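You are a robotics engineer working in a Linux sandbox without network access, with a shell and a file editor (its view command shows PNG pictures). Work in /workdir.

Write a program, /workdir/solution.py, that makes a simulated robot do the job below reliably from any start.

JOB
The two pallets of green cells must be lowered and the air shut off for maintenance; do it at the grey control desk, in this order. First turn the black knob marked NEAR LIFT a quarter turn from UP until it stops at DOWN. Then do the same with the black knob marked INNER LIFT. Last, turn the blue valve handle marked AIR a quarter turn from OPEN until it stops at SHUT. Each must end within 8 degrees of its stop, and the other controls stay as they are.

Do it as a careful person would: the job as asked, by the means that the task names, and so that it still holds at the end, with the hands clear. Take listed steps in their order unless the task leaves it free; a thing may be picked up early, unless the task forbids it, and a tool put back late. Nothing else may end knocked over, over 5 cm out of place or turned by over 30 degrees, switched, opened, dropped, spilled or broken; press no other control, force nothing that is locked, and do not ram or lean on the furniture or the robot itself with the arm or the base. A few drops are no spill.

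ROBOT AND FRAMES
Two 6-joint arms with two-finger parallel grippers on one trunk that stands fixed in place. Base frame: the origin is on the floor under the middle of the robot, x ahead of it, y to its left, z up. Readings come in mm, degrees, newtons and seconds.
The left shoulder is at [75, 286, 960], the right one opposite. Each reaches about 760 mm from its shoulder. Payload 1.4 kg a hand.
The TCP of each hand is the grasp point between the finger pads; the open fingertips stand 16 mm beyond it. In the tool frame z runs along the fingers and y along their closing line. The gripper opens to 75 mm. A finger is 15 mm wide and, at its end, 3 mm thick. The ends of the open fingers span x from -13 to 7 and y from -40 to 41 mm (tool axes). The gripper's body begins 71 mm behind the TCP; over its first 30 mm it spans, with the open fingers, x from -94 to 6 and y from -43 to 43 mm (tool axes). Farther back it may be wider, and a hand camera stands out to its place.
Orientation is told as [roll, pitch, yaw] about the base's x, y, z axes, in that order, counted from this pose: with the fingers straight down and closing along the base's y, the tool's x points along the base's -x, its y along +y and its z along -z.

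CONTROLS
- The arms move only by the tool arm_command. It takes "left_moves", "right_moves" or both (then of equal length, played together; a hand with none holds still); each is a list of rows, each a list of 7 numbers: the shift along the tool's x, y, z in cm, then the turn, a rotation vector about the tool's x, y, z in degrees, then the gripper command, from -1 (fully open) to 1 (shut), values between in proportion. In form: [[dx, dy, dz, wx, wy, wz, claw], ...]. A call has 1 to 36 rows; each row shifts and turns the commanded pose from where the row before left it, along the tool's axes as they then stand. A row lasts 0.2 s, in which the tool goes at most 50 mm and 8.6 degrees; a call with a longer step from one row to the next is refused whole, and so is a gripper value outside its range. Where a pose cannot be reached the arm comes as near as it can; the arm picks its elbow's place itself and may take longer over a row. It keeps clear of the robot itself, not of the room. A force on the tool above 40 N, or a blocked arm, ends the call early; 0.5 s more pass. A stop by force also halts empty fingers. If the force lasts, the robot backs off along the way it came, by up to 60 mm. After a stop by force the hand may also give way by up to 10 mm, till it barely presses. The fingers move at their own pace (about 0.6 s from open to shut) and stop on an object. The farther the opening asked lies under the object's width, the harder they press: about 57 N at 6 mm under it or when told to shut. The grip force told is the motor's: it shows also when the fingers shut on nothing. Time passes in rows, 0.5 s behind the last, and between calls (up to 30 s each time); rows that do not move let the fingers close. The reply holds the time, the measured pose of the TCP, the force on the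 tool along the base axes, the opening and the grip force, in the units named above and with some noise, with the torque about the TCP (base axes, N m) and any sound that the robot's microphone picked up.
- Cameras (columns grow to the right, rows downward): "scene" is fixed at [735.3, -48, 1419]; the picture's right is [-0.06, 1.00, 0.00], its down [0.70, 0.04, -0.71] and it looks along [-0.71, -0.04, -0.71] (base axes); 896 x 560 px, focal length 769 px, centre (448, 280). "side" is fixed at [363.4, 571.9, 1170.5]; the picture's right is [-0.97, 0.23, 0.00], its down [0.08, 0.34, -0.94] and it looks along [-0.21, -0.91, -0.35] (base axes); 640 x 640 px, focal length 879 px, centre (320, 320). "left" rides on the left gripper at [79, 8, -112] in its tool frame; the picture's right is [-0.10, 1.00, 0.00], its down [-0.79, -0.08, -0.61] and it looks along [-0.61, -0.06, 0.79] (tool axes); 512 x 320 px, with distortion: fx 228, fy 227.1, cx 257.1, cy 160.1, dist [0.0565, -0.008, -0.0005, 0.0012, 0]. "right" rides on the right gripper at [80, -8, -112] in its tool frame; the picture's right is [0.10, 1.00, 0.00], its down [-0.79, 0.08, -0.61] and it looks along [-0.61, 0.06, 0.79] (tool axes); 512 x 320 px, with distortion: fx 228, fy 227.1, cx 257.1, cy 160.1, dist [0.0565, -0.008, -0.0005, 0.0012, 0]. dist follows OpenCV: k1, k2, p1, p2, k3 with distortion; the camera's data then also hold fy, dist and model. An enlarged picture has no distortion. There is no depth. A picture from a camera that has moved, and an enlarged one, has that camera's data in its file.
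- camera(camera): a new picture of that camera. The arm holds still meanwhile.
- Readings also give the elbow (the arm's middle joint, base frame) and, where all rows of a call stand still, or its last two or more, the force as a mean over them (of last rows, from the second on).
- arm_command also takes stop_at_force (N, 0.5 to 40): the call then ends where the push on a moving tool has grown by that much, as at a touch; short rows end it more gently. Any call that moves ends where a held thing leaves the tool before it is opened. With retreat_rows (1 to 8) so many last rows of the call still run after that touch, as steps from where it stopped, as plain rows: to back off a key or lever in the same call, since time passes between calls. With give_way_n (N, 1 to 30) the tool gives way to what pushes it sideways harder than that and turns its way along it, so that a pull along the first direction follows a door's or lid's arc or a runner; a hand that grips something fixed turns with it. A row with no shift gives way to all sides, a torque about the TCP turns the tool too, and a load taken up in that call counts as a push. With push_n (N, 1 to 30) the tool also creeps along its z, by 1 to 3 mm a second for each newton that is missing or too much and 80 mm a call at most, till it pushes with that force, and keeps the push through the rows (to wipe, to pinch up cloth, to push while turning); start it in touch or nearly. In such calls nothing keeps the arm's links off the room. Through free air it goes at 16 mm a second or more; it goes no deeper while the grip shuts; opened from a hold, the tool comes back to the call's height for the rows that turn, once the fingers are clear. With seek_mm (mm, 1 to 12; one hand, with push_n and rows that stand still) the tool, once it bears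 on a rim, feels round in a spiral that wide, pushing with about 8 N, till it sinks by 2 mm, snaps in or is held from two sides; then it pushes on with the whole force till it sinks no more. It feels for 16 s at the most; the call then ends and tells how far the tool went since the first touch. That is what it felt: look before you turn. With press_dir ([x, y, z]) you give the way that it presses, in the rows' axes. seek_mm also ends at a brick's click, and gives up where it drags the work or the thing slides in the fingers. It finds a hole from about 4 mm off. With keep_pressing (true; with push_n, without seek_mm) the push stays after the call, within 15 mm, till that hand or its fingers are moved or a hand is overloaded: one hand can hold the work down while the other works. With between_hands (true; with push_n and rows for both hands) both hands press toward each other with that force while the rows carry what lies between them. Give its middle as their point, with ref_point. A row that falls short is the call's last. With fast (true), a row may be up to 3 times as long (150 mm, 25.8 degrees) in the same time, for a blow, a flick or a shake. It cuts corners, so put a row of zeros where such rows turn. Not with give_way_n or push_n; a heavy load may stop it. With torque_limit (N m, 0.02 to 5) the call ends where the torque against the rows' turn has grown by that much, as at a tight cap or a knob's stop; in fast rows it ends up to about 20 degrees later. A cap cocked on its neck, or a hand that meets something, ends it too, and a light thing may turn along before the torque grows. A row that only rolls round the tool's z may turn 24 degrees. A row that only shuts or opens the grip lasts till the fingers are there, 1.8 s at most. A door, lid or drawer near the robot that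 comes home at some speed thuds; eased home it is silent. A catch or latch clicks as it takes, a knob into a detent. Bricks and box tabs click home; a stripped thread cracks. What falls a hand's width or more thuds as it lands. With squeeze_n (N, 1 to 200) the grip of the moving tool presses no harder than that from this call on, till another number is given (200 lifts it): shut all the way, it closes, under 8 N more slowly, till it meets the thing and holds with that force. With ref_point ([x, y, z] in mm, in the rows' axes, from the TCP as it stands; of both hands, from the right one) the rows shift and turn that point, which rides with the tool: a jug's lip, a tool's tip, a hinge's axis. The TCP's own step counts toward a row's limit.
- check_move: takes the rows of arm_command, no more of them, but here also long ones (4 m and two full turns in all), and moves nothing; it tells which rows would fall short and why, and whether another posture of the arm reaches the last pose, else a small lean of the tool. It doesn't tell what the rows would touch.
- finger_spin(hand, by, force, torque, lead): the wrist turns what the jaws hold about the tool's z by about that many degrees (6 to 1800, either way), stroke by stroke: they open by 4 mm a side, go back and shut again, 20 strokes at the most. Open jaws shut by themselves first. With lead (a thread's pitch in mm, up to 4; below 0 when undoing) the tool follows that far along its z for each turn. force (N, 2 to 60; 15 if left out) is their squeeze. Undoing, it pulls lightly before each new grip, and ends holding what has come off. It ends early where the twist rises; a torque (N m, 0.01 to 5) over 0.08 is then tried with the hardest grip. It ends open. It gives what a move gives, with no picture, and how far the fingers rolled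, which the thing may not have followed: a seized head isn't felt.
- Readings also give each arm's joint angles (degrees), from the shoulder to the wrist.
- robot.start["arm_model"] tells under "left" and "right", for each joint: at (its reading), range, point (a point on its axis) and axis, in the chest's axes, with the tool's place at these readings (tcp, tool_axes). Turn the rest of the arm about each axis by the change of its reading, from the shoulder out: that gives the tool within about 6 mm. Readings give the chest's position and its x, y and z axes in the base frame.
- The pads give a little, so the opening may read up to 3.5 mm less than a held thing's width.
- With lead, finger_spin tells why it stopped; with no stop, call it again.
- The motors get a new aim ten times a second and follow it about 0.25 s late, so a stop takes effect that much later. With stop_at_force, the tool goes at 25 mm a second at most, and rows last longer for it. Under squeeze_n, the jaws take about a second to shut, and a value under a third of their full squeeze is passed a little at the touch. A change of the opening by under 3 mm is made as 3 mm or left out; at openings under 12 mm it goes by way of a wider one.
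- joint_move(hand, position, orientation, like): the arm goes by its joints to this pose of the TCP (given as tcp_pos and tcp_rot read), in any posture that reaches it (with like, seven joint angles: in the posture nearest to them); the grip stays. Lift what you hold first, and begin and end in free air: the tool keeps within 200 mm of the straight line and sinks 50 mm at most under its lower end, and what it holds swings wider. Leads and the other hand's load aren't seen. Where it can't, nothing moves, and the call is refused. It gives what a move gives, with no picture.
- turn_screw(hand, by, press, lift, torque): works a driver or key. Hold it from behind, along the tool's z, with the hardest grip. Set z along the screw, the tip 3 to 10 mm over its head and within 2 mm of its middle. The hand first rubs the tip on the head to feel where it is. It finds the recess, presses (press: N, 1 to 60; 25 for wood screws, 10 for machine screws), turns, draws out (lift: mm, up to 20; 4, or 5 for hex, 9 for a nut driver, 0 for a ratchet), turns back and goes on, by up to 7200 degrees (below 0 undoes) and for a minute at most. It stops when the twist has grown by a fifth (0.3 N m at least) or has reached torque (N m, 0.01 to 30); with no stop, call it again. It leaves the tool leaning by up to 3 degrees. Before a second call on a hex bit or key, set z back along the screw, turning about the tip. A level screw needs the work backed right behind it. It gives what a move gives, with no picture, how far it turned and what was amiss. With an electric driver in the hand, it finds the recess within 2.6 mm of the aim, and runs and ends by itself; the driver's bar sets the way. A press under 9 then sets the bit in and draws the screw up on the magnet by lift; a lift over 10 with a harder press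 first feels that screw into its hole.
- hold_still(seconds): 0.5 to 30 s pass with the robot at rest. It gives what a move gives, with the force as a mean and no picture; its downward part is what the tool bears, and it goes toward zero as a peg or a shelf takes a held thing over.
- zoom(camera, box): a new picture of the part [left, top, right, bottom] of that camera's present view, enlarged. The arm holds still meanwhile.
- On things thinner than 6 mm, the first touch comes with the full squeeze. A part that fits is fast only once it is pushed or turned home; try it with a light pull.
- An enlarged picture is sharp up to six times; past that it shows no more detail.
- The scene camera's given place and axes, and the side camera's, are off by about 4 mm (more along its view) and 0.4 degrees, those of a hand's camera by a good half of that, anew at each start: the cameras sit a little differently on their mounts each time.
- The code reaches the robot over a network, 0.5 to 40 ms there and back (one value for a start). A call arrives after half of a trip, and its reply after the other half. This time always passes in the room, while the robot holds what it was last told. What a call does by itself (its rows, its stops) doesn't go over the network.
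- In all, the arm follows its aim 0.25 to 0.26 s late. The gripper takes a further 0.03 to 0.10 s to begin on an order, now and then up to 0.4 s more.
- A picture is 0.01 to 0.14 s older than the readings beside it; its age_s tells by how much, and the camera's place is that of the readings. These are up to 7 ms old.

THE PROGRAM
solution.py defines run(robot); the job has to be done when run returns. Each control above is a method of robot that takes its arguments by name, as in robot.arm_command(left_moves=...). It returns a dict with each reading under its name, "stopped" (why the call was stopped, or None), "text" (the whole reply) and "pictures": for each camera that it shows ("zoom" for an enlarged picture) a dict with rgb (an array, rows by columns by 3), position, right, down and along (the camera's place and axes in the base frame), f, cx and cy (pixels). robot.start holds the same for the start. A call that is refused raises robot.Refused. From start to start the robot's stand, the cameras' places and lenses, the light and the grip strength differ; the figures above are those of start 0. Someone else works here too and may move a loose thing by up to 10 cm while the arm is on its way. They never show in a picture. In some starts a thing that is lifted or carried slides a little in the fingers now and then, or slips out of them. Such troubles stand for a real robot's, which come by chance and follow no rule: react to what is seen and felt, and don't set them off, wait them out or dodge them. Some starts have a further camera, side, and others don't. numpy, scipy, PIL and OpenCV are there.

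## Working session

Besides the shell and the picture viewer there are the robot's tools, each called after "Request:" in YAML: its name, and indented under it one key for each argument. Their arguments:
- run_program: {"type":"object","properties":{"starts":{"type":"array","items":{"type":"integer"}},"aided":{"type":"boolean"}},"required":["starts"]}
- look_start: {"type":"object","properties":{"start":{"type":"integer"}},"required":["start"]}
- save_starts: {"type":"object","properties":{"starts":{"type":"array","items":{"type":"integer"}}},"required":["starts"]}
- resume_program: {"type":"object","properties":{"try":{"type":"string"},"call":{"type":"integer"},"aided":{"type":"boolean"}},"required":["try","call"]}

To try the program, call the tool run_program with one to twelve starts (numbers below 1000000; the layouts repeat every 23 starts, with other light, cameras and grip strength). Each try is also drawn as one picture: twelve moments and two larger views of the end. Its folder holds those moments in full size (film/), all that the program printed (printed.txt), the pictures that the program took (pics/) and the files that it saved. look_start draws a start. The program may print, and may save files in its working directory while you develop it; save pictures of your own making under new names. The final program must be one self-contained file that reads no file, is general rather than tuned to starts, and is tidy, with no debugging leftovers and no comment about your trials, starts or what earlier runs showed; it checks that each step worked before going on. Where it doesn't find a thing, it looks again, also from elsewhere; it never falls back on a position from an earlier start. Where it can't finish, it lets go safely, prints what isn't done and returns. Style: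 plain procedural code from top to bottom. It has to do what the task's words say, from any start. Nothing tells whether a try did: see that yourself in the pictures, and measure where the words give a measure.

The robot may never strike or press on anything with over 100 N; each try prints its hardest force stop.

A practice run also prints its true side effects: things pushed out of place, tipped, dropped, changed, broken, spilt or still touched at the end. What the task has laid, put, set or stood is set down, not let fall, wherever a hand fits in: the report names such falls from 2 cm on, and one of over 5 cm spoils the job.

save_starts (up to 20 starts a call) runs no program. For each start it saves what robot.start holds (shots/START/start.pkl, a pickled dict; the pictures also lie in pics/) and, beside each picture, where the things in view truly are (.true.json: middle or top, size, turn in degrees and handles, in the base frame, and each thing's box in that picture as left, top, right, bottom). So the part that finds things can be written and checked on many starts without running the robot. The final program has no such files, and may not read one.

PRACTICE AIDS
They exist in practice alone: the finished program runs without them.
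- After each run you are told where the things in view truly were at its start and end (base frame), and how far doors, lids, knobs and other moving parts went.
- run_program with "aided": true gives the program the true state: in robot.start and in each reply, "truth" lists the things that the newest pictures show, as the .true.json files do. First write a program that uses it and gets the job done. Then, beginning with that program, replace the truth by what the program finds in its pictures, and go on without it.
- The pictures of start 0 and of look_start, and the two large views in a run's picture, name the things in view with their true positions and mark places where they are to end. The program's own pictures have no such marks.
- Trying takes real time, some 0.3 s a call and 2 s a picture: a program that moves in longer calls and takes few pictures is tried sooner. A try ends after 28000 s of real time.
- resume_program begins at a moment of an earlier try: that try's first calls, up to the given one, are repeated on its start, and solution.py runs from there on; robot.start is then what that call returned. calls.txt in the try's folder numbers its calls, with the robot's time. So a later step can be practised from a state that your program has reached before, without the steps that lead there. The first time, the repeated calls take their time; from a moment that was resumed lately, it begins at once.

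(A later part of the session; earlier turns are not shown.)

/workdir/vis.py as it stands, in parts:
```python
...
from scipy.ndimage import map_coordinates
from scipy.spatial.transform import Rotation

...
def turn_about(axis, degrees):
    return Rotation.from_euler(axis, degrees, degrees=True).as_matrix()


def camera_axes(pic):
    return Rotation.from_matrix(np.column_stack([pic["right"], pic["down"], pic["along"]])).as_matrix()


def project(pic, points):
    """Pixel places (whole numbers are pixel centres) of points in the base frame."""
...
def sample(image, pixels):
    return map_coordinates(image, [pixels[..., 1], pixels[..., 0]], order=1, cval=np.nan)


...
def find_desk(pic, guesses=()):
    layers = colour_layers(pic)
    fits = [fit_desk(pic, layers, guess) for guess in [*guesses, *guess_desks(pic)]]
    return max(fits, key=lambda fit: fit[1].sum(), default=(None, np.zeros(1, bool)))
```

```bash
cd /workdir; head -32 runs/007_start0/printed.txt | cut -c1-200; ls runs/007_start0; python3 -c "
from PIL import Image
import glob
fs=sorted(glob.glob('runs/007_start0/pics/*zoom*.png'))
M=Image.new('RGB',(512*4,320*4))
for k,f in enumerate(fs):
    im=Image.open(f);im.thumbnail((512,320));M.paste(im,((k%4)*512,(k//4)*320))
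M.save('pics/z.png')
"
```

```text
left t 3.8 miss [-1.1 -0.8 -1.7] [0.1 0.6 0.4] F [0.2, -1.0, -0.4] [0.0, 0.07, 0.03] q [0.4, -15.7, 0.0, 80.7, 85.4, 90.9, 0.6] None []
right t 5.3 miss [1.5 0.1 4.9] [ 0.3 -0.6  0.1] F [0.5, -0.3, 2.5] [0.02, 0.08, 0.04] q [18.3, 22.9, 0.0, 97.2, 59.5, 89.7, 18.3] None []
   look hover 443 tcp in desk [  -5.1 -230.1   94. ] dp [-6.5 -0.2  4.1] dR [ 1.   0.7 -2.1] ['stopped', 'text', 'taken', 'pictures']
[-0.1  0.   0. ]
right t 7.6 miss [ 0.   0.1 -1.1] [ 0.2 -0.1 -0.3] F [0.3, -0.4, 1.5] [0.04, 0.03, 0.03] q [18.4, 23.5, 0.0, 97.9, 58.8, 89.6, 18.7] None []
right t 8.3 miss [-0.3  0.2 -1. ] [ 0.1 -0.1  0. ] F [-0.2, 0.1, 1.4] [0.05, -0.02, -0.02] q [18.5, 23.5, 0.0, 97.9, 58.9, 89.7, 18.6] None []
right t 13.8 miss [0.7 0.2 1.7] [-0.   0.  -0.1] F [-1.3, -0.8, 1.6] [0.09, 0.06, -0.04] q [18.5, 24.6, 0.0, 99.2, 56.6, 89.8, 18.7] None []
   look low 422 tcp in desk [  -5.4 -229.6   75.7] dp [-6.1  0.2  4. ] dR [ 1.   0.5 -2.1] ['stopped', 'text', 'taken', 'pictures']
right t 15.9 miss [-1.7 -0.1 -6.5] [-0.6  1.3  0.9] F [4.7, 2.2, -0.4] [0.04, 0.0, 0.04] q [15.7, 23.6, 0.0, 102.9, 55.1, 90.0, 44.9] None []
   look yaw-30 269 tcp in desk [  -7.1 -227.    67.3] dp [-5.4  3.1  3.8] dR [ 0.9  0.5 -1.8] ['stopped', 'text', 'taken', 'pictures']
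right t 17.8 miss [ 0.8  1.6 -0.1] [-0.2 -0.3 -0.3] F [4.7, 2.1, -0.1] [0.03, 0.04, 0.07] q [13.8, 18.1, 0.0, 108.7, 53.3, 90.1, 74.2] None []
   look yaw-60 251 tcp in desk [  -3.5 -225.    73.7] dp [-4.3  3.4  3.8] dR [ 1.1  0.1 -1.5] ['stopped', 'text', 'taken', 'pictures']
right t 19.9 miss [-0.7 -1.1  1. ] [-0.1 -0.3  0.1] F [3.6, -0.4, -1.2] [0.04, 0.04, 0.06] q [13.3, 13.2, 0.0, 115.0, 52.0, 90.0, 103.3] None []
   look yaw-90 202 tcp in desk [  -3.6 -229.4   74.7] dp [-2.9  1.7  3.7] dR [ 1.  -0.1 -1.8] ['stopped', 'text', 'taken', 'pictures']
right t 21.8 miss [-1.  -1.6  2.1] [-0.  -0.5 -1. ] F [-0.3, -0.4, -0.6] [0.05, 0.03, -0.01] q [13.3, 17.1, 0.0, 109.6, 53.1, 89.9, 74.3] None []
   look yaw-60 257 tcp in desk [  -4.6 -229.6   76.1] dp [-3.5  1.9  4. ] dR [ 1.1 -0.  -2.2] ['stopped', 'text', 'taken', 'pictures']
right t 23.8 miss [ 0.6 -0.4  0.8] [ 0.1  0.2 -0.1] F [-5.1, -1.3, -0.5] [-0.02, -0.03, -0.08] q [15.3, 22.4, 0.0, 102.8, 55.4, 89.7, 45.4] None []
   look yaw-30 280 tcp in desk [  -4.1 -229.    74.7] dp [-4.7  1.3  3.9] dR [ 1.   0.3 -2.2] ['stopped', 'text', 'taken', 'pictures']
right t 25.8 miss [ 0.2 -0.8 -0.5] [ 0.2  0.  -0.3] F [-6.6, -2.3, -0.3] [-0.04, -0.05, -0.05] q [18.2, 24.6, 0.0, 99.8, 55.9, 89.6, 18.7] None []
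   look yaw0 410 tcp in desk [  -6.3 -230.6   73.9] dp [-6.4  0.1  4.4] dR [ 1.   0.2 -2.2] ['stopped', 'text', 'taken', 'pictures']
right t 27.6 miss [-0.7 -0.5 -7.6] [-0.2  1.   0.3] F [-0.9, -1.2, -2.7] [0.04, -0.04, 0.01] q [18.3, 21.7, 0.0, 82.5, 77.1, 89.7, 18.2] None []
right t 30.1 miss [-1.4  0.4  4.1] [ 0.1 -0.4  0.1] F [2.2, 1.0, 1.7] [0.01, 0.02, -0.06] q [0.0, -8.5, 0.0, 81.8, 77.6, 89.6, 0.0] None []
left t 34.2 miss [2.1 1.2 1.6] [ 0.2 -0.7 -0.5] F [6.8, -8.5, 1.7] [0.11, 0.01, -0.06] q [50.6, 46.7, 0.0, 58.8, 64.6, 101.8, 48.9] None []
   look hover 339 tcp in desk [  -1.5 -115.7   85.3] dp [-3.6 -1.9 -1.3] dR [ 0.7 -2.   1.6] ['stopped', 'text', 'taken', 'pictures']
[-0.3  0.3 -0.9]
left t 36.5 miss [-0.1  1.2  0.8] [-0.  -0.1  0.2] F [-0.7, 1.7, -0.9] [0.03, -0.05, -0.05] q [50.6, 46.8, 0.0, 58.9, 65.0, 101.4, 49.7] None []
left t 37.3 miss [ 0.2 -1.1  3.3] [-0.5 -0.1  0. ] F [-3.2, 5.0, -1.4] [-0.01, -0.06, -0.06] q [50.6, 46.8, 0.0, 58.2, 65.2, 101.1, 49.6] None []
left t 43.2 miss [ 0.  -1.6  4.5] [-0.5 -0.1  0. ] F [0.6, 0.3, 1.5] [0.04, 0.04, 0.01] q [50.7, 47.1, 0.0, 60.9, 62.3, 101.1, 49.7] None []
   look low 376 tcp in desk [  -3.5 -118.6   74. ] dp [-3.5 -2.  -0.5] dR [ 0.6 -2.   1.6] ['stopped', 'text', 'taken', 'pictures']
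left t 45.2 miss [-0.9  1.7 -9.5] [1.2 0.5 0.6] F [3.7, -3.5, 0.9] [0.04, 0.01, 0.04] q [50.7, 47.0, 0.0, 64.4, 56.2, 95.5, 20.5] None []
   look yaw-30 369 tcp in desk [  -4.9 -114.3   59.3] dp [-4.  -1.  -1.1] dR [ 0.8 -1.8  1.7] ['stopped', 'text', 'taken', 'pictures']
left t 47.2 miss [-2.2  0.3 -6.3] [ 0.5  0.6 -0.2] F [-4.2, 6.0, -3.0] [-0.03, -0.11, 0.07] q [50.7, 46.1, 0.0, 65.3, 54.9, 87.3, -9.1] None []
calls.txt
film
film.png
log.pkl
pics
printed.txt
solution.py
```

View /workdir/pics/z.png

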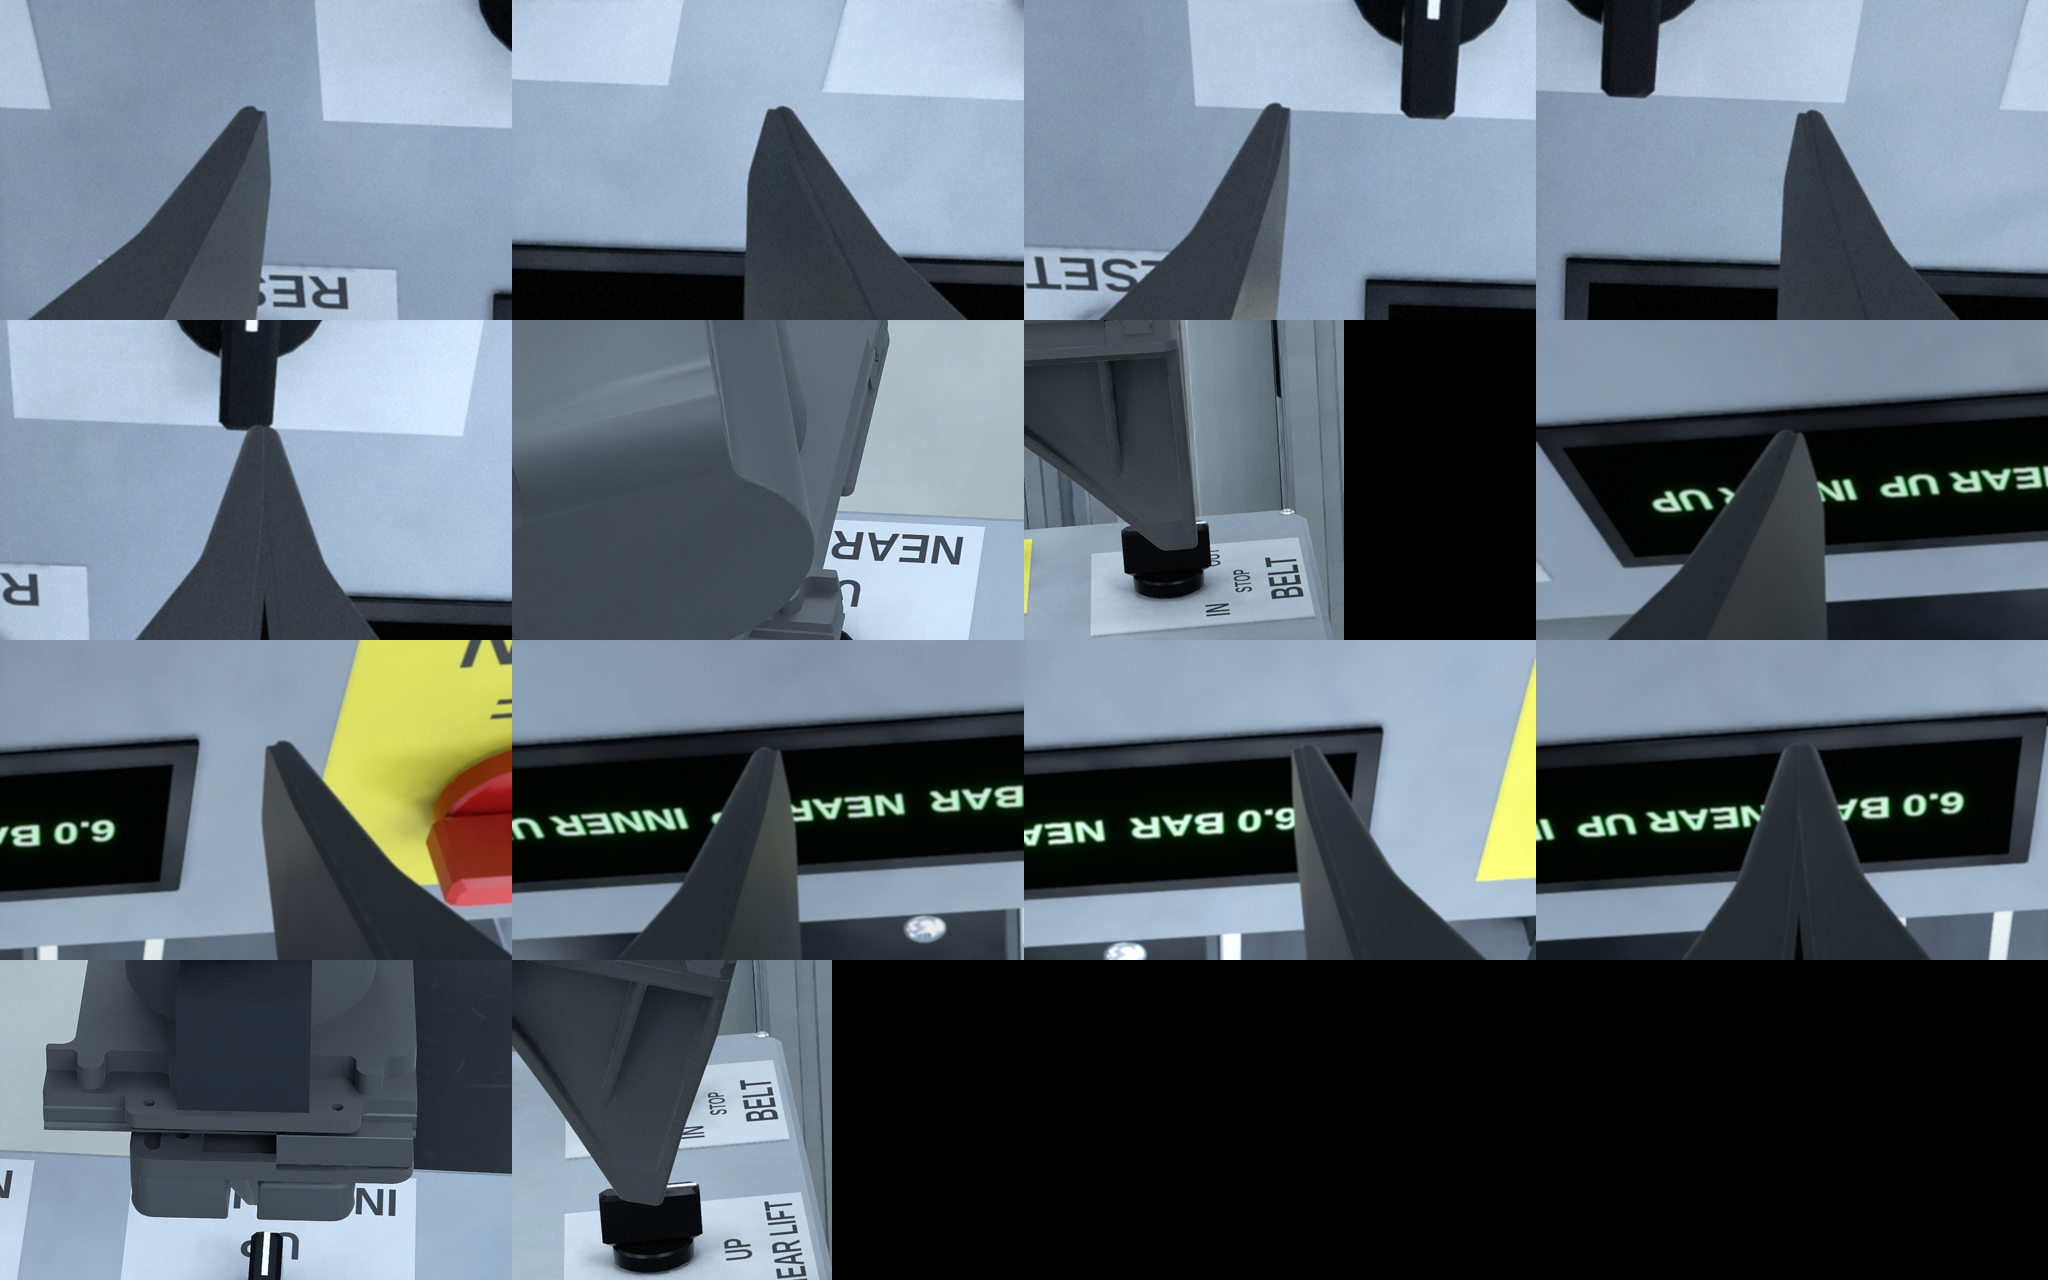

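```bash
cd /workdir; cat > mot.py <<'E'

DOWNWARD = np.diag([-1.0, 1.0, -1.0])
WRIST = np.array([-44.0, 0, -200])
RAISED = np.array([0, -20, 0, 85, 75, 90, 0.0])
BAR_TOP = 26.0


class GiveUp(Exception):
    pass


def compose(a, b):
    return a[0] @ b[0], a[0] @ b[1] + a[1]


def inverse(pose):
    return pose[0].T, -pose[0].T @ pose[1]


def turn_between(a, b):
    return Rotation.from_matrix(a.T @ b).as_rotvec(degrees=True)


def tool_pose(reply, hand):
    return turn_about("xyz", reply[hand + "_tcp_rot"]) @ DOWNWARD, np.array(reply[hand + "_tcp_pos"], float)


def forward(robot, hand, joints):
    model = robot.start["arm_model"][hand]
    pose = np.array(robot.start["chest axes"], float).T, np.array(robot.start["chest position"], float)
    for axis, point, at, angle in zip(model["axis"], model["point"], model["at"], joints):
        turn = Rotation.from_rotvec(np.array(axis) * (angle - at), degrees=True).as_matrix()
        pose = compose(pose, (turn, point - turn @ point))
    return compose(pose, (np.array(model["tool_axes"]).T, np.array(model["tcp"])))


def solve_joints(robot, hand, pose):
    """Joint angles for a pose and how many degrees they keep from the nearest limit (below 0: out of reach)."""
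    low, high = np.array(robot.start["arm_model"][hand]["range"], float).T
    free = high > low

    def miss(angles):
        axes, place = forward(robot, hand, np.insert(angles, 2, 0))
        return np.r_[place - pose[1], 3 * turn_between(axes, pose[0])]

    fit = least_squares(miss, [30, 35, 85, 55, 90, 0], bounds=(low[free], high[free]), xtol=1e-4)
    joints = np.insert(fit.x, 2, 0)
    spare = min(np.minimum(joints - low, high - joints)[free].min(), joints[3] - 30)
    return joints, spare if np.linalg.norm(fit.fun) < 2 else -90


def rows_through(poses, claw, step_mm, step_deg):
    rows = []
    for (axes, start), (end_axes, end) in zip(poses, poses[1:]):
        turn = turn_between(axes, end_axes)
        count = int(max(np.linalg.norm(end - start) / step_mm, np.linalg.norm(turn) / step_deg)) + 1
        for k in range(count):
            now = axes @ Rotation.from_rotvec(turn * k / count, degrees=True).as_matrix()
            rows.append([*((end - start) @ now / count / 10).tolist(), *(turn / count).tolist(), claw])
    return rows


def claw_for(opening):
    return 1 - 2 * opening / 75


def play(robot, arm, poses, step_mm=30, step_deg=7, **options):
    """Leads the hand through poses as read; tells why it was stopped, if it was."""
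    rows = rows_through(poses, arm["claw"], step_mm, step_deg)
    for first in range(0, len(rows), 36):
        arm["reply"] = robot.arm_command(**{arm["hand"] + "_moves": rows[first:first + 36]}, **options)
        arm["pose"] = tool_pose(arm["reply"], arm["hand"])
        dbg(arm, 'play', poses[-1])
        if arm["reply"]["stopped"]:
            return arm["reply"]["stopped"]
    return None


def set_opening(robot, arm, opening, **options):
    arm["claw"] = claw_for(opening)
    play(robot, arm, [arm["pose"]] * 6, **options)
    return arm["reply"][arm["hand"] + "_gripper_width"]


def swing(robot, arm, *postures):
    """Moves through free air by the joints."""
    postures = [np.array(arm["reply"][arm["hand"] + "_joint angles"]), *postures]
    path = [postures[0]]
    for start, end in zip(postures, postures[1:]):
        path += list(np.linspace(start, end, int(np.abs(end - start).max() / 3.5) + 2)[1:])
    stopped = play(robot, arm, [forward(robot, arm["hand"], joints) for joints in path], 45, 8)
    if stopped:
        raise GiveUp(f"the {arm['hand']} arm was stopped on its way: {stopped}")


def park(robot, arm):
    """Lifts the hand high over the desk and the post beside it, and only then swings it before its shoulder."""
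    joints = np.array(arm["reply"][arm["hand"] + "_joint angles"])
    if np.abs(joints - RAISED).max() > 5:
        swing(robot, arm, np.r_[joints[0], RAISED[1:6], joints[6]], RAISED)


def new_arm(robot, hand):
    pic = robot.start["pictures"][hand]
    pose = tool_pose(robot.start, hand)
    return {"hand": hand, "reply": robot.start, "pose": pose, "claw": -1.0,
            "mount": compose(inverse(pose), (camera_axes(pic), pic["position"])),
            "mount_shift": np.zeros(3), "bias": (np.eye(3), np.zeros(3))}


def as_read(arm, desk, pose):
    """The reading at which the hand truly has this pose on the desk."""
    axes, place = compose(desk, pose)
    read_axes = arm["bias"][0].T @ axes
    return read_axes, place + (axes - read_axes) @ WRIST - arm["bias"][1]


def on_desk(arm, desk):
    """The pose that the hand truly has on the desk."""
    read_axes, place = arm["pose"]
    axes = arm["bias"][0] @ read_axes
    return compose(inverse(desk), (axes, place + (read_axes - axes) @ WRIST + arm["bias"][1]))


def hand_picture(robot, arm, box=None):
    if box is None:
        pic = robot.camera(camera=arm["hand"])["pictures"][arm["hand"]]
    else:
        pic = robot.zoom(camera=arm["hand"], box=box)["pictures"]["zoom"]
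    arm["pose"] = compose((camera_axes(pic), pic["position"]), inverse(arm["mount"]))
    return {**pic, "position": pic["position"] + arm["pose"][0] @ arm["mount_shift"]}


def close_up(robot, arm, pic, point, width):
    """An enlarged picture of so many pixels of pic around a point."""
    rows, columns = pic["rgb"].shape[:2]
    half = np.array([columns, rows]) * width / columns / 2
    middle = np.clip(project(pic, point), half, [columns, rows] - half)
    return hand_picture(robot, arm, [int(v) for v in (*(middle - half), *(middle + half))])


def sight_desk(robot, arm, desk):
    """Finds the desk with the hand's camera and learns from it how far the hand truly is from its reading."""
    pic = hand_picture(robot, arm)
    expected = compose(arm["pose"], inverse(on_desk(arm, desk)))
    seen, agree = find_desk(pic, [expected])
    axes, place = compose(desk, compose(inverse(seen), arm["pose"]))
    arm["bias"] = axes @ arm["pose"][0].T, place - arm["pose"][1] + (axes - arm["pose"][0]) @ WRIST
    t = on_desk(arm, desk)
    print('   sight', agree.sum(), t[1], Rotation.from_matrix(t[0] @ DOWNWARD).as_euler('xyz', degrees=True), 'bias', turn_between(np.eye(3), arm['bias'][0]), arm['bias'][1])
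    return pic, seen


def find_fingertip(pic, expected):
    """The top of the dark finger that rises from the picture's lower edge."""
    grey = cv2.GaussianBlur(pic["rgb"].mean(2).astype(np.float32), (0, 0), 1.2)
    column, row = np.round(project(pic, expected)).astype(int)
    ground = np.median(grey[:max(row, 20), max(column - 80, 0):column + 80])
    _, parts = cv2.connectedComponents((grey < 0.65 * ground).astype(np.uint8))
    below = parts[row + 60:row + 100, max(column - 80, 0):column + 80]
    if not below.any():
        return None
    rows, columns = np.nonzero(parts == np.bincount(below[below > 0]).argmax())
    return np.array([columns[rows <= rows.min() + 4].mean(), rows.min() - 0.5])


def calibrate_camera(robot, arm):
    """Shifts the camera's given place until the open fingertips show where they are."""
    pic = hand_picture(robot, arm)
    half = arm["reply"][arm["hand"] + "_gripper_width"] / 2 + 1.3
    views = []
    for side in (-1, 1):
        tip = np.array([6.5, side * half, 15.5])
        zoom = close_up(robot, arm, pic, arm["pose"][0] @ tip + arm["pose"][1], 96)
        tip = arm["pose"][0] @ tip + arm["pose"][1]
        views.append((zoom, tip, find_fingertip(zoom, tip)))
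    fit = least_squares(lambda shift: np.concatenate([project(zoom, tip - shift) - pixel for zoom, tip, pixel in views]), np.zeros(3))
    arm["mount_shift"] = arm["mount_shift"] + fit.x @ arm["pose"][0]
    print('   calib', arm['hand'], arm["mount_shift"], arm["mount_shift"] @ arm['mount'][0], fit.fun)


def pointer_angle(pic, foot):
    """Which way the white line on a handle points, in degrees from the desk's x, and how clearly it shows."""
    grey = np.log(cv2.GaussianBlur(pic["rgb"][..., 0].astype(np.float32), (0, 0), 1.0) + 20)
    angles = np.arange(0, 360, 0.5)
    ahead = np.stack([np.cos(np.radians(angles)), np.sin(np.radians(angles)), 0 * angles], 1)
    aside = np.cross([0, 0, 1], ahead)
    offsets = np.arange(-4, 4.01, 0.2)
    points = (ahead[:, None, None] * np.arange(4, 15.6, 0.5)[:, None] + aside[:, None, None] * offsets[:, None, None]
              + [0, 0, BAR_TOP])
    strips = sample(grey, project(pic, points @ foot[0].T + foot[1]))
    ridge = np.nan_to_num(strips[:, 10:-10] - np.maximum(strips[:, :-20], strips[:, 20:]))
    smooth = np.nan_to_num((strips[:, 7:-13] + strips[:, 10:-10] + strips[:, 13:-7]) / 3 - (strips[:, :-20] + strips[:, 20:]) / 2).mean(2)
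    score = np.percentile(ridge, 25, axis=2) + smooth
    best = score.max(1).argmax()
    near = (best + np.arange(-24, 25)) % len(angles)
    weights = np.maximum(score[near] - 0.85 * score.max(), 0).sum(1)
    return angles[best] + 0.5 * weights @ np.arange(-24, 25) / max(weights.sum(), 1e-9), score.max() / 2


def grip_pose(foot_y, yaw, lean, tip_height, back=0.0):
    """The tool's pose on the desk with the middle of the fingertips on a control's axis."""
    axes = turn_about("z", yaw) @ DOWNWARD @ turn_about("y", -lean)
    return axes, np.array([0, foot_y, tip_height]) + turn_about("z", yaw) @ [-back, 0, 0] - axes @ [0, 0, 8] + [0, 0, 8]


def dbg(arm, tag, goal):
    r, h = arm['reply'], arm['hand']
    print(tag, h, r['clock'], 'miss', arm['pose'][1] - goal[1], turn_between(goal[0], arm['pose'][0]), 'F', r[h + '_contact_force'], r[h + '_wrist_torque'],
          'w', r[h + '_gripper_width'], r[h + '_grasp_force'], 'q7', r[h + '_joint angles'][6], r['stopped'], [l for l in r['text'].split('\n') if ':' not in l or 'sound' in l or 'hear' in l])
E
sed -i 's/^from scipy.spatial.transform/from scipy.optimize import least_squares\nfrom scipy.spatial.transform/' vis.py
cat > exp.py <<'E'

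np.set_printoptions(precision=1,suppress=True,linewidth=220)
def run(robot):
    s=robot.start
    desk,ok=max((find_desk(s['pictures'][c]) for c in ('scene','side')),key=lambda f:f[1].sum())
    desk=turn_about('z',np.degrees(np.arctan2(desk[0][1,0],desk[0][0,0]))),desk[1]
    arms={h:new_arm(robot,h) for h in ('left','right')}
    for a in arms.values(): park(robot,a);print(a['pose'][1])
    for hand,y,lean,a0,a1,nm in (('right',-230,0,0,-90,'near'),('left',-115,15,0,-90,'inner'),('left',0,10,-90,0,'air')):
        arm=arms[hand]
        go=lambda *ps,**k: play(robot,arm,[arm['pose']]+[as_read(arm,desk,p) for p in ps],**k)
        if nm!='air':
            swing(robot,arm,solve_joints(robot,hand,as_read(arm,desk,grip_pose(y,0,lean,70,20+lean)))[0])
            sight_desk(robot,arm,desk)
            go(grip_pose(y,0,lean,55,20+lean))
            calibrate_camera(robot,arm)
        set_opening(robot,arm,32)
        go(grip_pose(y,a0,lean,55))
        def ang():
            pic,seen=sight_desk(robot,arm,desk)
            foot=compose(seen,(np.eye(3),np.array([0,y,0.])))
            z=close_up(robot,arm,pic,foot[0]@[0,0,26]+foot[1],96)
            print('   pointer',pointer_angle(z,foot))
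        ang()
        go(grip_pose(y,a0,lean,35),step_mm=10);sight_desk(robot,arm,desk)
        go(grip_pose(y,a0,lean,18),step_mm=8);sight_desk(robot,arm,desk)
        go(grip_pose(y,a0,lean,11),step_mm=8);sight_desk(robot,arm,desk)
        set_opening(robot,arm,0,squeeze_n=40);sight_desk(robot,arm,desk)
        sg=np.sign(a1-a0)
        for k in range(0,100,10):
            play(robot,arm,[as_read(arm,desk,grip_pose(y,a0+sg*j,lean,11)) for j in (k,k+5,k+10)])
            r=robot.camera(camera=hand)
            print('   cmd',k+10,'true',[(t['now']) for t in r.get('truth',[]) if t['name'].startswith(nm)])
        sight_desk(robot,arm,desk)
        set_opening(robot,arm,26)
        go(grip_pose(y,a1,lean,55),step_mm=15)
        ang()
        robot.camera(camera='side')
        if nm!='inner': park(robot,arm)
E
cat vis.py mot.py exp.py > solution.py
```

```text
(no output)
```

Request:
run_program:
  starts: [0]
  aided: true

```text
start 0: the program ran to its end; ended at 107 s after 131 calls; force stops 0; side effects: none; picture: runs/008_start0/film.png
truly, at the start (base frame, mm): near lift switch middle [365.0, -185.0, 812.0], turned to 0.0 degrees (shut 0.0, open 90.0); inner lift switch middle [365.0, -70.0, 812.0], turned to 0.0 degrees (shut 0.0, open 90.0); air valve middle [365.0, 45.0, 811.0], turned to 90.0 degrees (shut 0.0, open 90.0); belt switch middle [365.0, -320.0, 812.0], turned to 0.0 degrees (shut -60.0, open 60.0); reset button middle [460.0, -245.0, 805.0], slid to -0.0 (shut 0.0, open 4.0); emergency stop button middle [460.0, -345.0, 835.0], slid to 0.0 (shut 0.0, open 8.0); main switch middle [460.0, 45.0, 811.0], turned to 90.0 degrees (shut 0.0, open 90.0)
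truly, at the end (base frame, mm): near lift switch middle [365.0, -185.0, 812.0], turned to 90.0 degrees (shut 0.0, open 90.0); inner lift switch middle [365.0, -70.0, 812.0], turned to 89.7 degrees (shut 0.0, open 90.0); air valve middle [365.0, 45.0, 811.0], turned to -0.0 degrees (shut 0.0, open 90.0); belt switch middle [365.0, -320.0, 812.0], turned to 0.0 degrees (shut -60.0, open 60.0); emergency stop button middle [460.0, -345.0, 835.0], slid to 0.0 (shut 0.0, open 8.0); reset button middle [460.0, -245.0, 805.0], slid to -0.0 (shut 0.0, open 4.0)
truly, parts that move: near lift switch turns from 0 (shut) to 90 (open) degrees: 0 at the start, 0 to 90 on the way, 90 at the end; inner lift switch turns from 0 (shut) to 90 (open) degrees: 0 at the start, 0 to 90 on the way, 89.7 at the end; air valve turns from 0 (shut) to 90 (open) degrees: 90 at the start, -0 to 90 on the way, -0 at the end; belt switch turns from -60 (shut) to 60 (open) degrees: 0 at the start, 0 to 0 on the way, 0 at the end; reset button slides from 0 (shut) to 4 (open) mm: -0 at the start, -0 to -0 on the way, -0 at the end; emergency stop button slides from 0 (shut) to 8 (open) mm: 0 at the start, 0 to 0 on the way, 0 at the end; main switch turns from 0 (shut) to 90 (open) degrees: 90 at the start, 90 to 90 on the way, 90 at the end
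 [ 1.  -2.5  1.7] [-3.9 -2.9  3.5]
play left 84.5 miss [ 2.2 -0.   0.4] [ 0.  -0.   0.4] F [-0.1, 0.4, 1.5] [0.02, 0.08, 0.01] w 32.2 0.0 q7 -51.2 None []
   sight 188 [ 1.2  2.  26.9] [ -0.1  -9.9 -90.3] bias [ 1.  -2.4  1.7] [-3.2 -3.   3. ]
play left 87.0 miss [ 0.1 -0.3 -1.5] [ 0.1  0.1 -0.2] F [2.8, -1.9, 1.9] [-0.19, -0.32, 0.0] w 9.2 33.7 q7 -50.9 None []
   sight 184 [-0.4  2.4 25.4] [ -0.4  -9.8 -90.1] bias [ 1.  -2.4  1.7] [-3.  -2.2  3. ]
play left 88.3 miss [ 1.4  1.4 -1.6] [0.2 0.5 0.9] F [-3.5, 2.2, 1.4] [-0.22, -0.31, -0.09] w 8.9 34.0 q7 -41.7 None []
   cmd 10 true [81.0]
play left 89.3 miss [ 1.5  1.6 -1.4] [-0.2  0.8  0.9] F [-1.5, 1.0, 1.6] [-0.12, 0.03, -0.05] w 8.9 33.4 q7 -31.9 None []
   cmd 20 true [71.0]
play left 90.2 miss [ 1.6  1.9 -1.5] [-0.1  0.7  0.9] F [-3.5, 0.4, 2.4] [0.02, -0.08, -0.03] w 8.9 33.7 q7 -22.3 None []
   cmd 30 true [61.0]
play left 91.1 miss [ 1.6  1.9 -1.2] [-0.2  0.6  0.9] F [1.5, -2.5, 2.0] [0.23, 0.08, -0.09] w 8.9 33.3 q7 -12.7 None []
   cmd 40 true [51.0]
play left 92.1 miss [ 1.4  1.9 -1.2] [-0.1  0.6  1.1] F [-0.1, -0.8, 1.7] [-0.03, 0.12, -0.08] w 8.9 33.6 q7 -3.3 None []
   cmd 50 true [41.2]
play left 93.0 miss [ 1.   2.2 -1.4] [-0.2  0.7  0.8] F [-4.1, 3.1, 0.2] [-0.33, -0.2, -0.06] w 8.9 33.1 q7 6.5 None []
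   cmd 60 true [30.9]
play left 94.0 miss [ 1.   2.4 -1.1] [-0.1  0.6  1. ] F [5.8, -3.4, 2.5] [0.01, 0.34, -0.13] w 8.9 33.4 q7 15.8 None []
   cmd 70 true [21.1]
play left 95.0 miss [ 0.7  2.3 -1.4] [-0.2  0.7  1.1] F [-0.7, -0.4, 4.0] [-0.41, -0.18, -0.03] w 8.9 33.5 q7 25.2 None []
   cmd 80 true [11.3]
play left 96.0 miss [-0.   1.3 -1.2] [-0.2  0.7  0.9] F [1.5, -1.7, 2.6] [-0.43, -0.14, -0.07] w 8.9 33.6 q7 35.2 None ['heard: click']
   cmd 90 true [0.9]
play left 96.9 miss [ 0.5  2.3 -1.3] [0.5 0.4 7.2] F [0.7, 1.4, 3.0] [0.07, -0.01, -1.05] w 9.6 38.2 q7 38.7 None []
   cmd 100 true [-0.0]
   sight 179 [-3.  -0.1 25.6] [ 0.6 -9.   2.1] bias [ 0.8 -1.9  1. ] [-3.6 -3.7  3.1]
play left 99.0 miss [ 0.9 -0.5  0.3] [-1.  -0.4 -6.1] F [-0.3, 0.4, 1.9] [0.05, 0.08, -0.08] w 25.9 0.0 q7 44.7 None []
play left 100.1 miss [ -0.2   2.2 -10.9] [-0.8  0.6 -1.1] F [-1.1, -0.9, -1.5] [-0.01, -0.08, 0.05] w 25.9 0.1 q7 37.5 None []
   sight 229 [-0.9  2.2 58.9] [ 0.6 -9.7  1.6] bias [ 0.9 -2.1  1.5] [-3.7 -3.5  2.2]
   pointer (np.float64(179.8241055664099), np.float32(0.8299445))
play left 106.7 miss [0.3 1.3 2.7] [ 0.4 -0.3 -0.4] F [0.5, -2.1, 1.9] [-0.01, 0.04, 0.08] w 25.9 0.0 q7 -0.4 None []
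```

```bash
cd /workdir; grep -v "^\[" runs/008_start0/printed.txt | sed -n '3,22p;36,78p' | sed 's/None \[\]//; s/  */ /g' | cut -c1-170
```

```text
play right 12.4 miss [ 4.6 -0.8 5. ] [-0.3 -1.1 -0.3] F [0.0, -1.2, 3.2] [0.01, 0.06, 0.06] w 75.1 0.1 q7 18.4 
 sight 440 [ -13.5 -231.7 95.4] [ 1.3 -0.7 -1.5] bias [ 0.9 0.3 -1.8] [ 3.1 -5.5 4.2]
play right 13.7 miss [-0.5 0.6 -0.6] [-0.1 0.5 0.3] F [1.5, -0.2, 1.4] [0.07, 0.04, 0.05] w 75.1 0.1 q7 18.4 
 calib right [ 1.9 0.3 -0.5] [ 0.4 -1.2 -1.5] [-0. 0.1 0. -0.1]
play right 15.4 miss [-0.7 0.1 -1.5] [ 0.1 0. -0. ] F [-1.0, -0.5, 0.5] [-0.01, 0.0, 0.03] w 31.8 0.1 q7 18.4 
play right 16.1 miss [-3.4 1.8 -0.9] [ 0.1 -0.1 0. ] F [-6.5, -0.5, -0.9] [0.06, -0.08, -0.02] w 31.8 0.1 q7 17.5 
 sight 405 [ -0.9 -226.2 68.9] [ 0.1 -0.5 0.2] bias [ 1. -0.1 -1.6] [ 4. -3.5 3.2]
 pointer (np.float64(180.03011779188776), np.float32(1.9945525))
play right 17.8 miss [3.1 0.4 4.1] [-0. -0.4 -0.1] F [1.8, 1.4, 2.0] [0.04, 0.04, -0.09] w 31.8 0.0 q7 16.9 
 sight 380 [ 2.8 -229.5 56.2] [-0.1 -0.2 0. ] bias [ 0.9 0.1 -1.6] [ 4.6 -3.1 4. ]
play right 19.3 miss [ 0.4 -0.1 -0.4] [ 0.2 -0.1 -0.1] F [0.8, -0.4, 1.9] [0.02, 0.01, -0.07] w 31.8 0.0 q7 16.9 
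 sight 340 [ 0.2 -231. 33.4] [-0.1 -0. 0. ] bias [ 0.9 0.2 -1.6] [ 4.6 -3.7 3.7]
play right 20.5 miss [-0.2 -0.9 -0.6] [ 0.2 0.1 -0.1] F [-0.3, 0.5, 2.0] [0.01, 0.04, -0.05] w 31.8 0.0 q7 17.0 
 sight 335 [ -0. -231.1 26.6] [-0.1 0. 0. ] bias [ 0.9 0.2 -1.7] [ 4.5 -4.1 3.9]
play right 23.4 miss [-1.3 0.4 -1.1] [-0.2 0.4 0.1] F [-1.1, -1.0, 0.8] [-0.04, -0.09, 0.0] w 8.9 34.7 q7 17.0 
 sight 322 [ -0.9 -230.3 25.1] [ 0.1 0.4 -0. ] bias [ 0.9 0.1 -1.6] [ 4.7 -3.5 3.8]
play right 24.8 miss [-1. -0.2 -1.7] [ 0. 0.7 -0.8] F [-1.2, 0.4, 0.9] [0.12, -0.13, 0.09] w 8.9 34.2 q7 25.1 
 cmd 10 true [9.1]
play right 25.7 miss [-0.6 -0.2 -1.7] [ 0. 0.5 -0.5] F [5.4, 2.3, 1.7] [0.1, 0.07, 0.07] w 8.9 34.5 q7 34.4 
 cmd 20 true [19.4]
 cmd 90 true [89.0]
play right 33.8 miss [-0.7 0.3 -2.3] [-0.2 0.2 -6. ] F [2.7, -2.3, 1.1] [0.07, 0.38, 1.07] w 10.4 36.4 q7 106.2 
 cmd 100 true [90.0]
 sight 207 [ -0.8 -229.4 24.7] [ 0.6 0.2 -93.6] bias [ 0.9 -0.3 -1.2] [ 4.3 -2.5 3.7]
play right 35.7 miss [ 3. -0.1 -0.1] [ 0.3 -0.1 5.4] F [2.0, -0.2, 1.8] [-0.01, 0.0, 0.03] w 26.3 0.0 q7 111.6 
play right 37.0 miss [-7. -1.6 -6.3] [ 1.4 -0.5 0.6] F [-3.4, -0.7, -2.4] [0.04, -0.04, -0.04] w 26.3 0.1 q7 103.0 
 sight 204 [ -8.3 -232. 63.6] [ -1.2 -0.5 -91. ] bias [ 0.9 -0.6 -1.5] [ 2.6 -2.5 2.8]
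 pointer (np.float64(90.57638043121999), np.float32(1.966908))
play right 45.2 miss [ 0.2 18.6 3.4] [-1.1 -0.5 12.7] F [-0.3, 1.1, -1.5] [-0.01, -0.01, -0.06] w 26.3 0.1 q7 14.2 
play right 46.6 miss [-0.5 0.3 2.5] [-0.1 -0.6 0.1] F [-0.3, 0.2, -3.2] [0.06, -0.06, -0.05] w 26.3 0.1 q7 0.1 
play left 50.7 miss [1. 3.3 3.5] [0.2 0.3 0. ] F [-3.1, 5.6, -0.5] [0.03, 0.07, -0.07] w 75.1 0.1 q7 52.2 
 sight 406 [ -31.3 -114.7 88.4] [ 0.1 -17. 1.6] bias [ 0.3 -2.3 1.7] [-3.5 -4.3 -1.2]
play left 51.9 miss [ 3.1 -3. 4.3] [ 0.5 -1.2 -0.4] F [1.1, -1.6, 2.3] [0.08, -0.01, 0.03] w 75.1 0.1 q7 51.2 
 calib left [ 0.1 -1.6 2.3] [-1.6 -1.4 1.9] [-0.1 -1. 0.1 1. ]
play left 53.7 miss [-1.1 1.1 -2.7] [-0.2 0.1 0.2] F [1.1, -0.6, 2.0] [0.03, -0.01, 0.03] w 31.4 0.1 q7 51.2 
play left 54.6 miss [-1.6 -2.3 -0.9] [-0.1 -0.2 -0.1] F [-7.4, 7.6, -1.5] [-0.04, -0.06, 0.08] w 31.4 0.1 q7 48.0 
 sight 400 [ -5.5 -116.9 72.3] [ 0.2 -15.3 0.1] bias [ 0.5 -2.4 1.6] [-6.2 -4.1 1.3]
 pointer (np.float64(180.10674521914152), np.float32(1.6171652))
play left 56.4 miss [-0.4 -0.2 2.5] [-0.4 0.1 0.3] F [1.7, -4.2, 1.0] [0.09, 0.03, 0.01] w 31.4 0.1 q7 47.2 
 sight 351 [ -1.6 -115.9 54. ] [ 0.4 -14.9 -0.3] bias [ 0.5 -2.5 1.6] [-5.3 -4.4 2.3]
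play left 58.1 miss [-1.3 1. -1.1] [-0.1 -0. 0.3] F [-4.8, 4.2, 1.1] [0.04, -0.01, 0.02] w 31.4 0.0 q7 47.3 
 sight 317 [ -3.8 -113.3 31.9] [ 0.3 -14.9 -0.3] bias [ 0.6 -2.4 1.5] [-5.8 -3.7 1.5]
play left 59.4 miss [-1.3 1.4 -0.5] [-0.1 0.4 0.2] F [0.9, -2.9, 0.5] [0.09, -0.01, 0.08] w 31.4 0.1 q7 47.3 
 sight 304 [ -3.8 -113.1 25.6] [ 0.6 -14.6 -0.4] bias [ 1.1 -2.4 1.5] [-6.4 -4.4 1.3]
play left 62.0 miss [ 2.1 -0.3 0.3] [ 0.2 -0.2 -0.1] F [-3.3, 4.3, 0.4] [0.19, -0.02, 0.03] w 8.9 34.1 q7 47.2 
 sight 320 [ -0.4 -114.7 25.8] [ -0.2 -14.7 -0. ] bias [ 0.6 -2.3 1.6] [-5.1 -3.7 1.3]
play left 63.7 miss [ 1.6 -0. -0.8] [ 0.1 0.3 -0.4] F [1.0, -1.0, 3.1] [0.25, -0.05, 0.06] w 8.9 34.0 q7 37.7 
 cmd 10 true [9.4]
play left 64.7 miss [ 2.1 -0.9 -0.8] [ 0.1 0. -0.2] F [5.1, -7.9, 1.6] [0.41, -0.1, 0.11] w 8.9 34.3 q7 27.8 
 cmd 20 true [19.6]
play left 65.6 miss [ 2.4 -1.3 -0.9] [ 0. 0.1 -0.1] F [4.9, -8.6, 2.8] [0.31, -0.16, 0.1] w 8.9 33.8 q7 18.0 
 cmd 30 true [29.6]
play left 66.6 miss [ 2.2 -1.8 -1.3] [-0. -0.2 -0.4] F [0.3, -1.5, 1.6] [0.37, -0.16, 0.07] w 8.9 33.4 q7 8.6 
 cmd 40 true [39.2]
play left 67.5 miss [ 2.1 -2.5 -1.1] [-0. -0.4 -0.3] F [3.7, -5.9, 2.1] [0.47, -0.12, 0.14] w 8.9 34.2 q7 -1.2 
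 cmd 50 true [49.5]
play left 68.4 miss [ 1.7 -3. -1.3] [-0. -0.5 -0. ] F [-2.5, -0.2, 0.9] [0.41, -0.21, 0.04] w 8.9 33.7 q7 -11.0 
 cmd 60 true [59.6]
play left 69.4 miss [ 1.3 -3.6 -1.3] [-0.1 -0.7 0.2] F [-0.2, -2.3, 0.2] [0.2, -0.38, 0.03] w 8.9 33.4 q7 -21.0 
 cmd 70 true [69.9]
play left 70.3 miss [ 0.9 -3.9 -1.7] [-0.1 -0.7 0.2] F [-6.1, 4.5, -0.2] [-0.21, -0.54, 0.1] w 8.9 34.3 q7 -30.8 
 cmd 80 true [79.9]
play left 71.2 miss [ 0.2 -4.2 -1.6] [-0.5 -0.8 -0.1] F [-4.8, 3.0, -0.3] [0.37, -0.08, 0.04] w 8.9 34.1 q7 -40.4 None ['heard: click']
```

View /workdir/runs/008_start0/film.png

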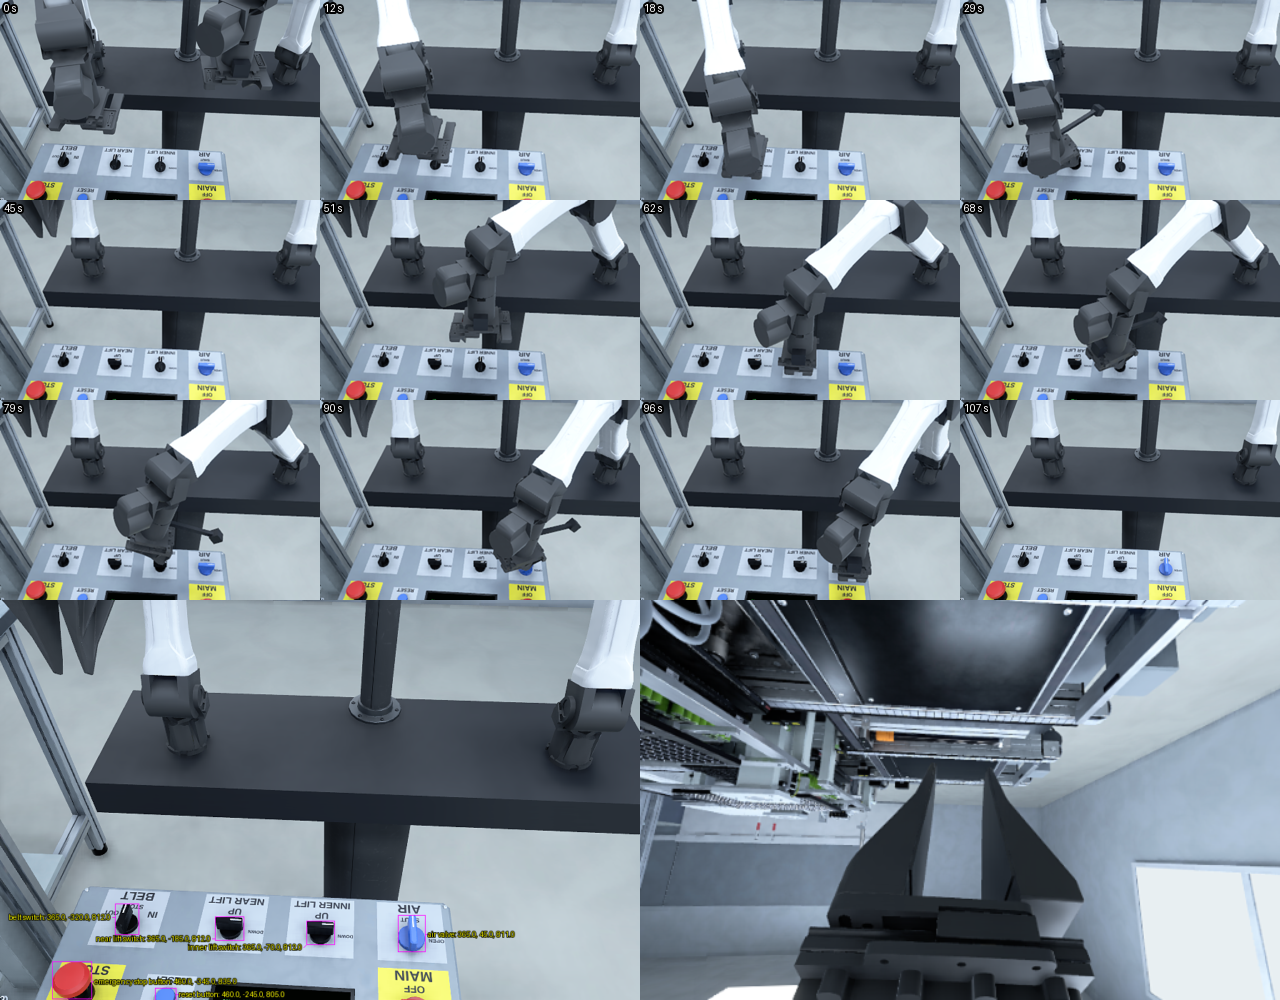

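```bash
cd /workdir; ls runs/008_start0/pics/*.png | sed 's/.*\///' | tr '\n' ' '; python3 -c "
from PIL import Image
import glob
fs=sorted(glob.glob('runs/008_start0/pics/*_side.png'))[1:]
M=Image.new('RGB',(1536,640+320))
for k,f in enumerate(fs):
    M.paste(Image.open(f).crop((0,300,256,620)).resize((512,640),Image.BICUBIC),(k*512,0))
L=sorted(glob.glob('runs/008_start0/pics/*_left.png'))
for k,f in enumerate([L[1],L[-2],L[-1]]): M.paste(Image.open(f).rotate(180),(k*512,640))
M.save('pics/z.png')
"
```

```text
000_left.png 000_right.png 000_scene.png 000_side.png 006_right.png 008_right.png 009_zoom.png 010_zoom.png 013_right.png 014_zoom.png 017_right.png 019_right.png 021_right.png 024_right.png 026_right.png 028_right.png 030_right.png 032_right.png 035_right.png 037_right.png 039_right.png 041_right.png 043_right.png 046_right.png 047_right.png 050_right.png 051_zoom.png 052_side.png 058_left.png 060_left.png 061_zoom.png 062_zoom.png 065_left.png 066_zoom.png 069_left.png 071_left.png 073_left.png 076_left.png 078_left.png 080_left.png 082_left.png 084_left.png 087_left.png 089_left.png 091_left.png 093_left.png 095_left.png 098_left.png 099_left.png 102_left.png 103_zoom.png 104_side.png 108_left.png 109_zoom.png 111_left.png 113_left.png 116_left.png 118_left.png 120_left.png 122_left.png 125_left.png 127_left.png 129_left.png 131_left.png 133_left.png 135_left.png 138_left.png 140_left.png 141_left.png 144_left.png 145_zoom.png 146_side.png 
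```

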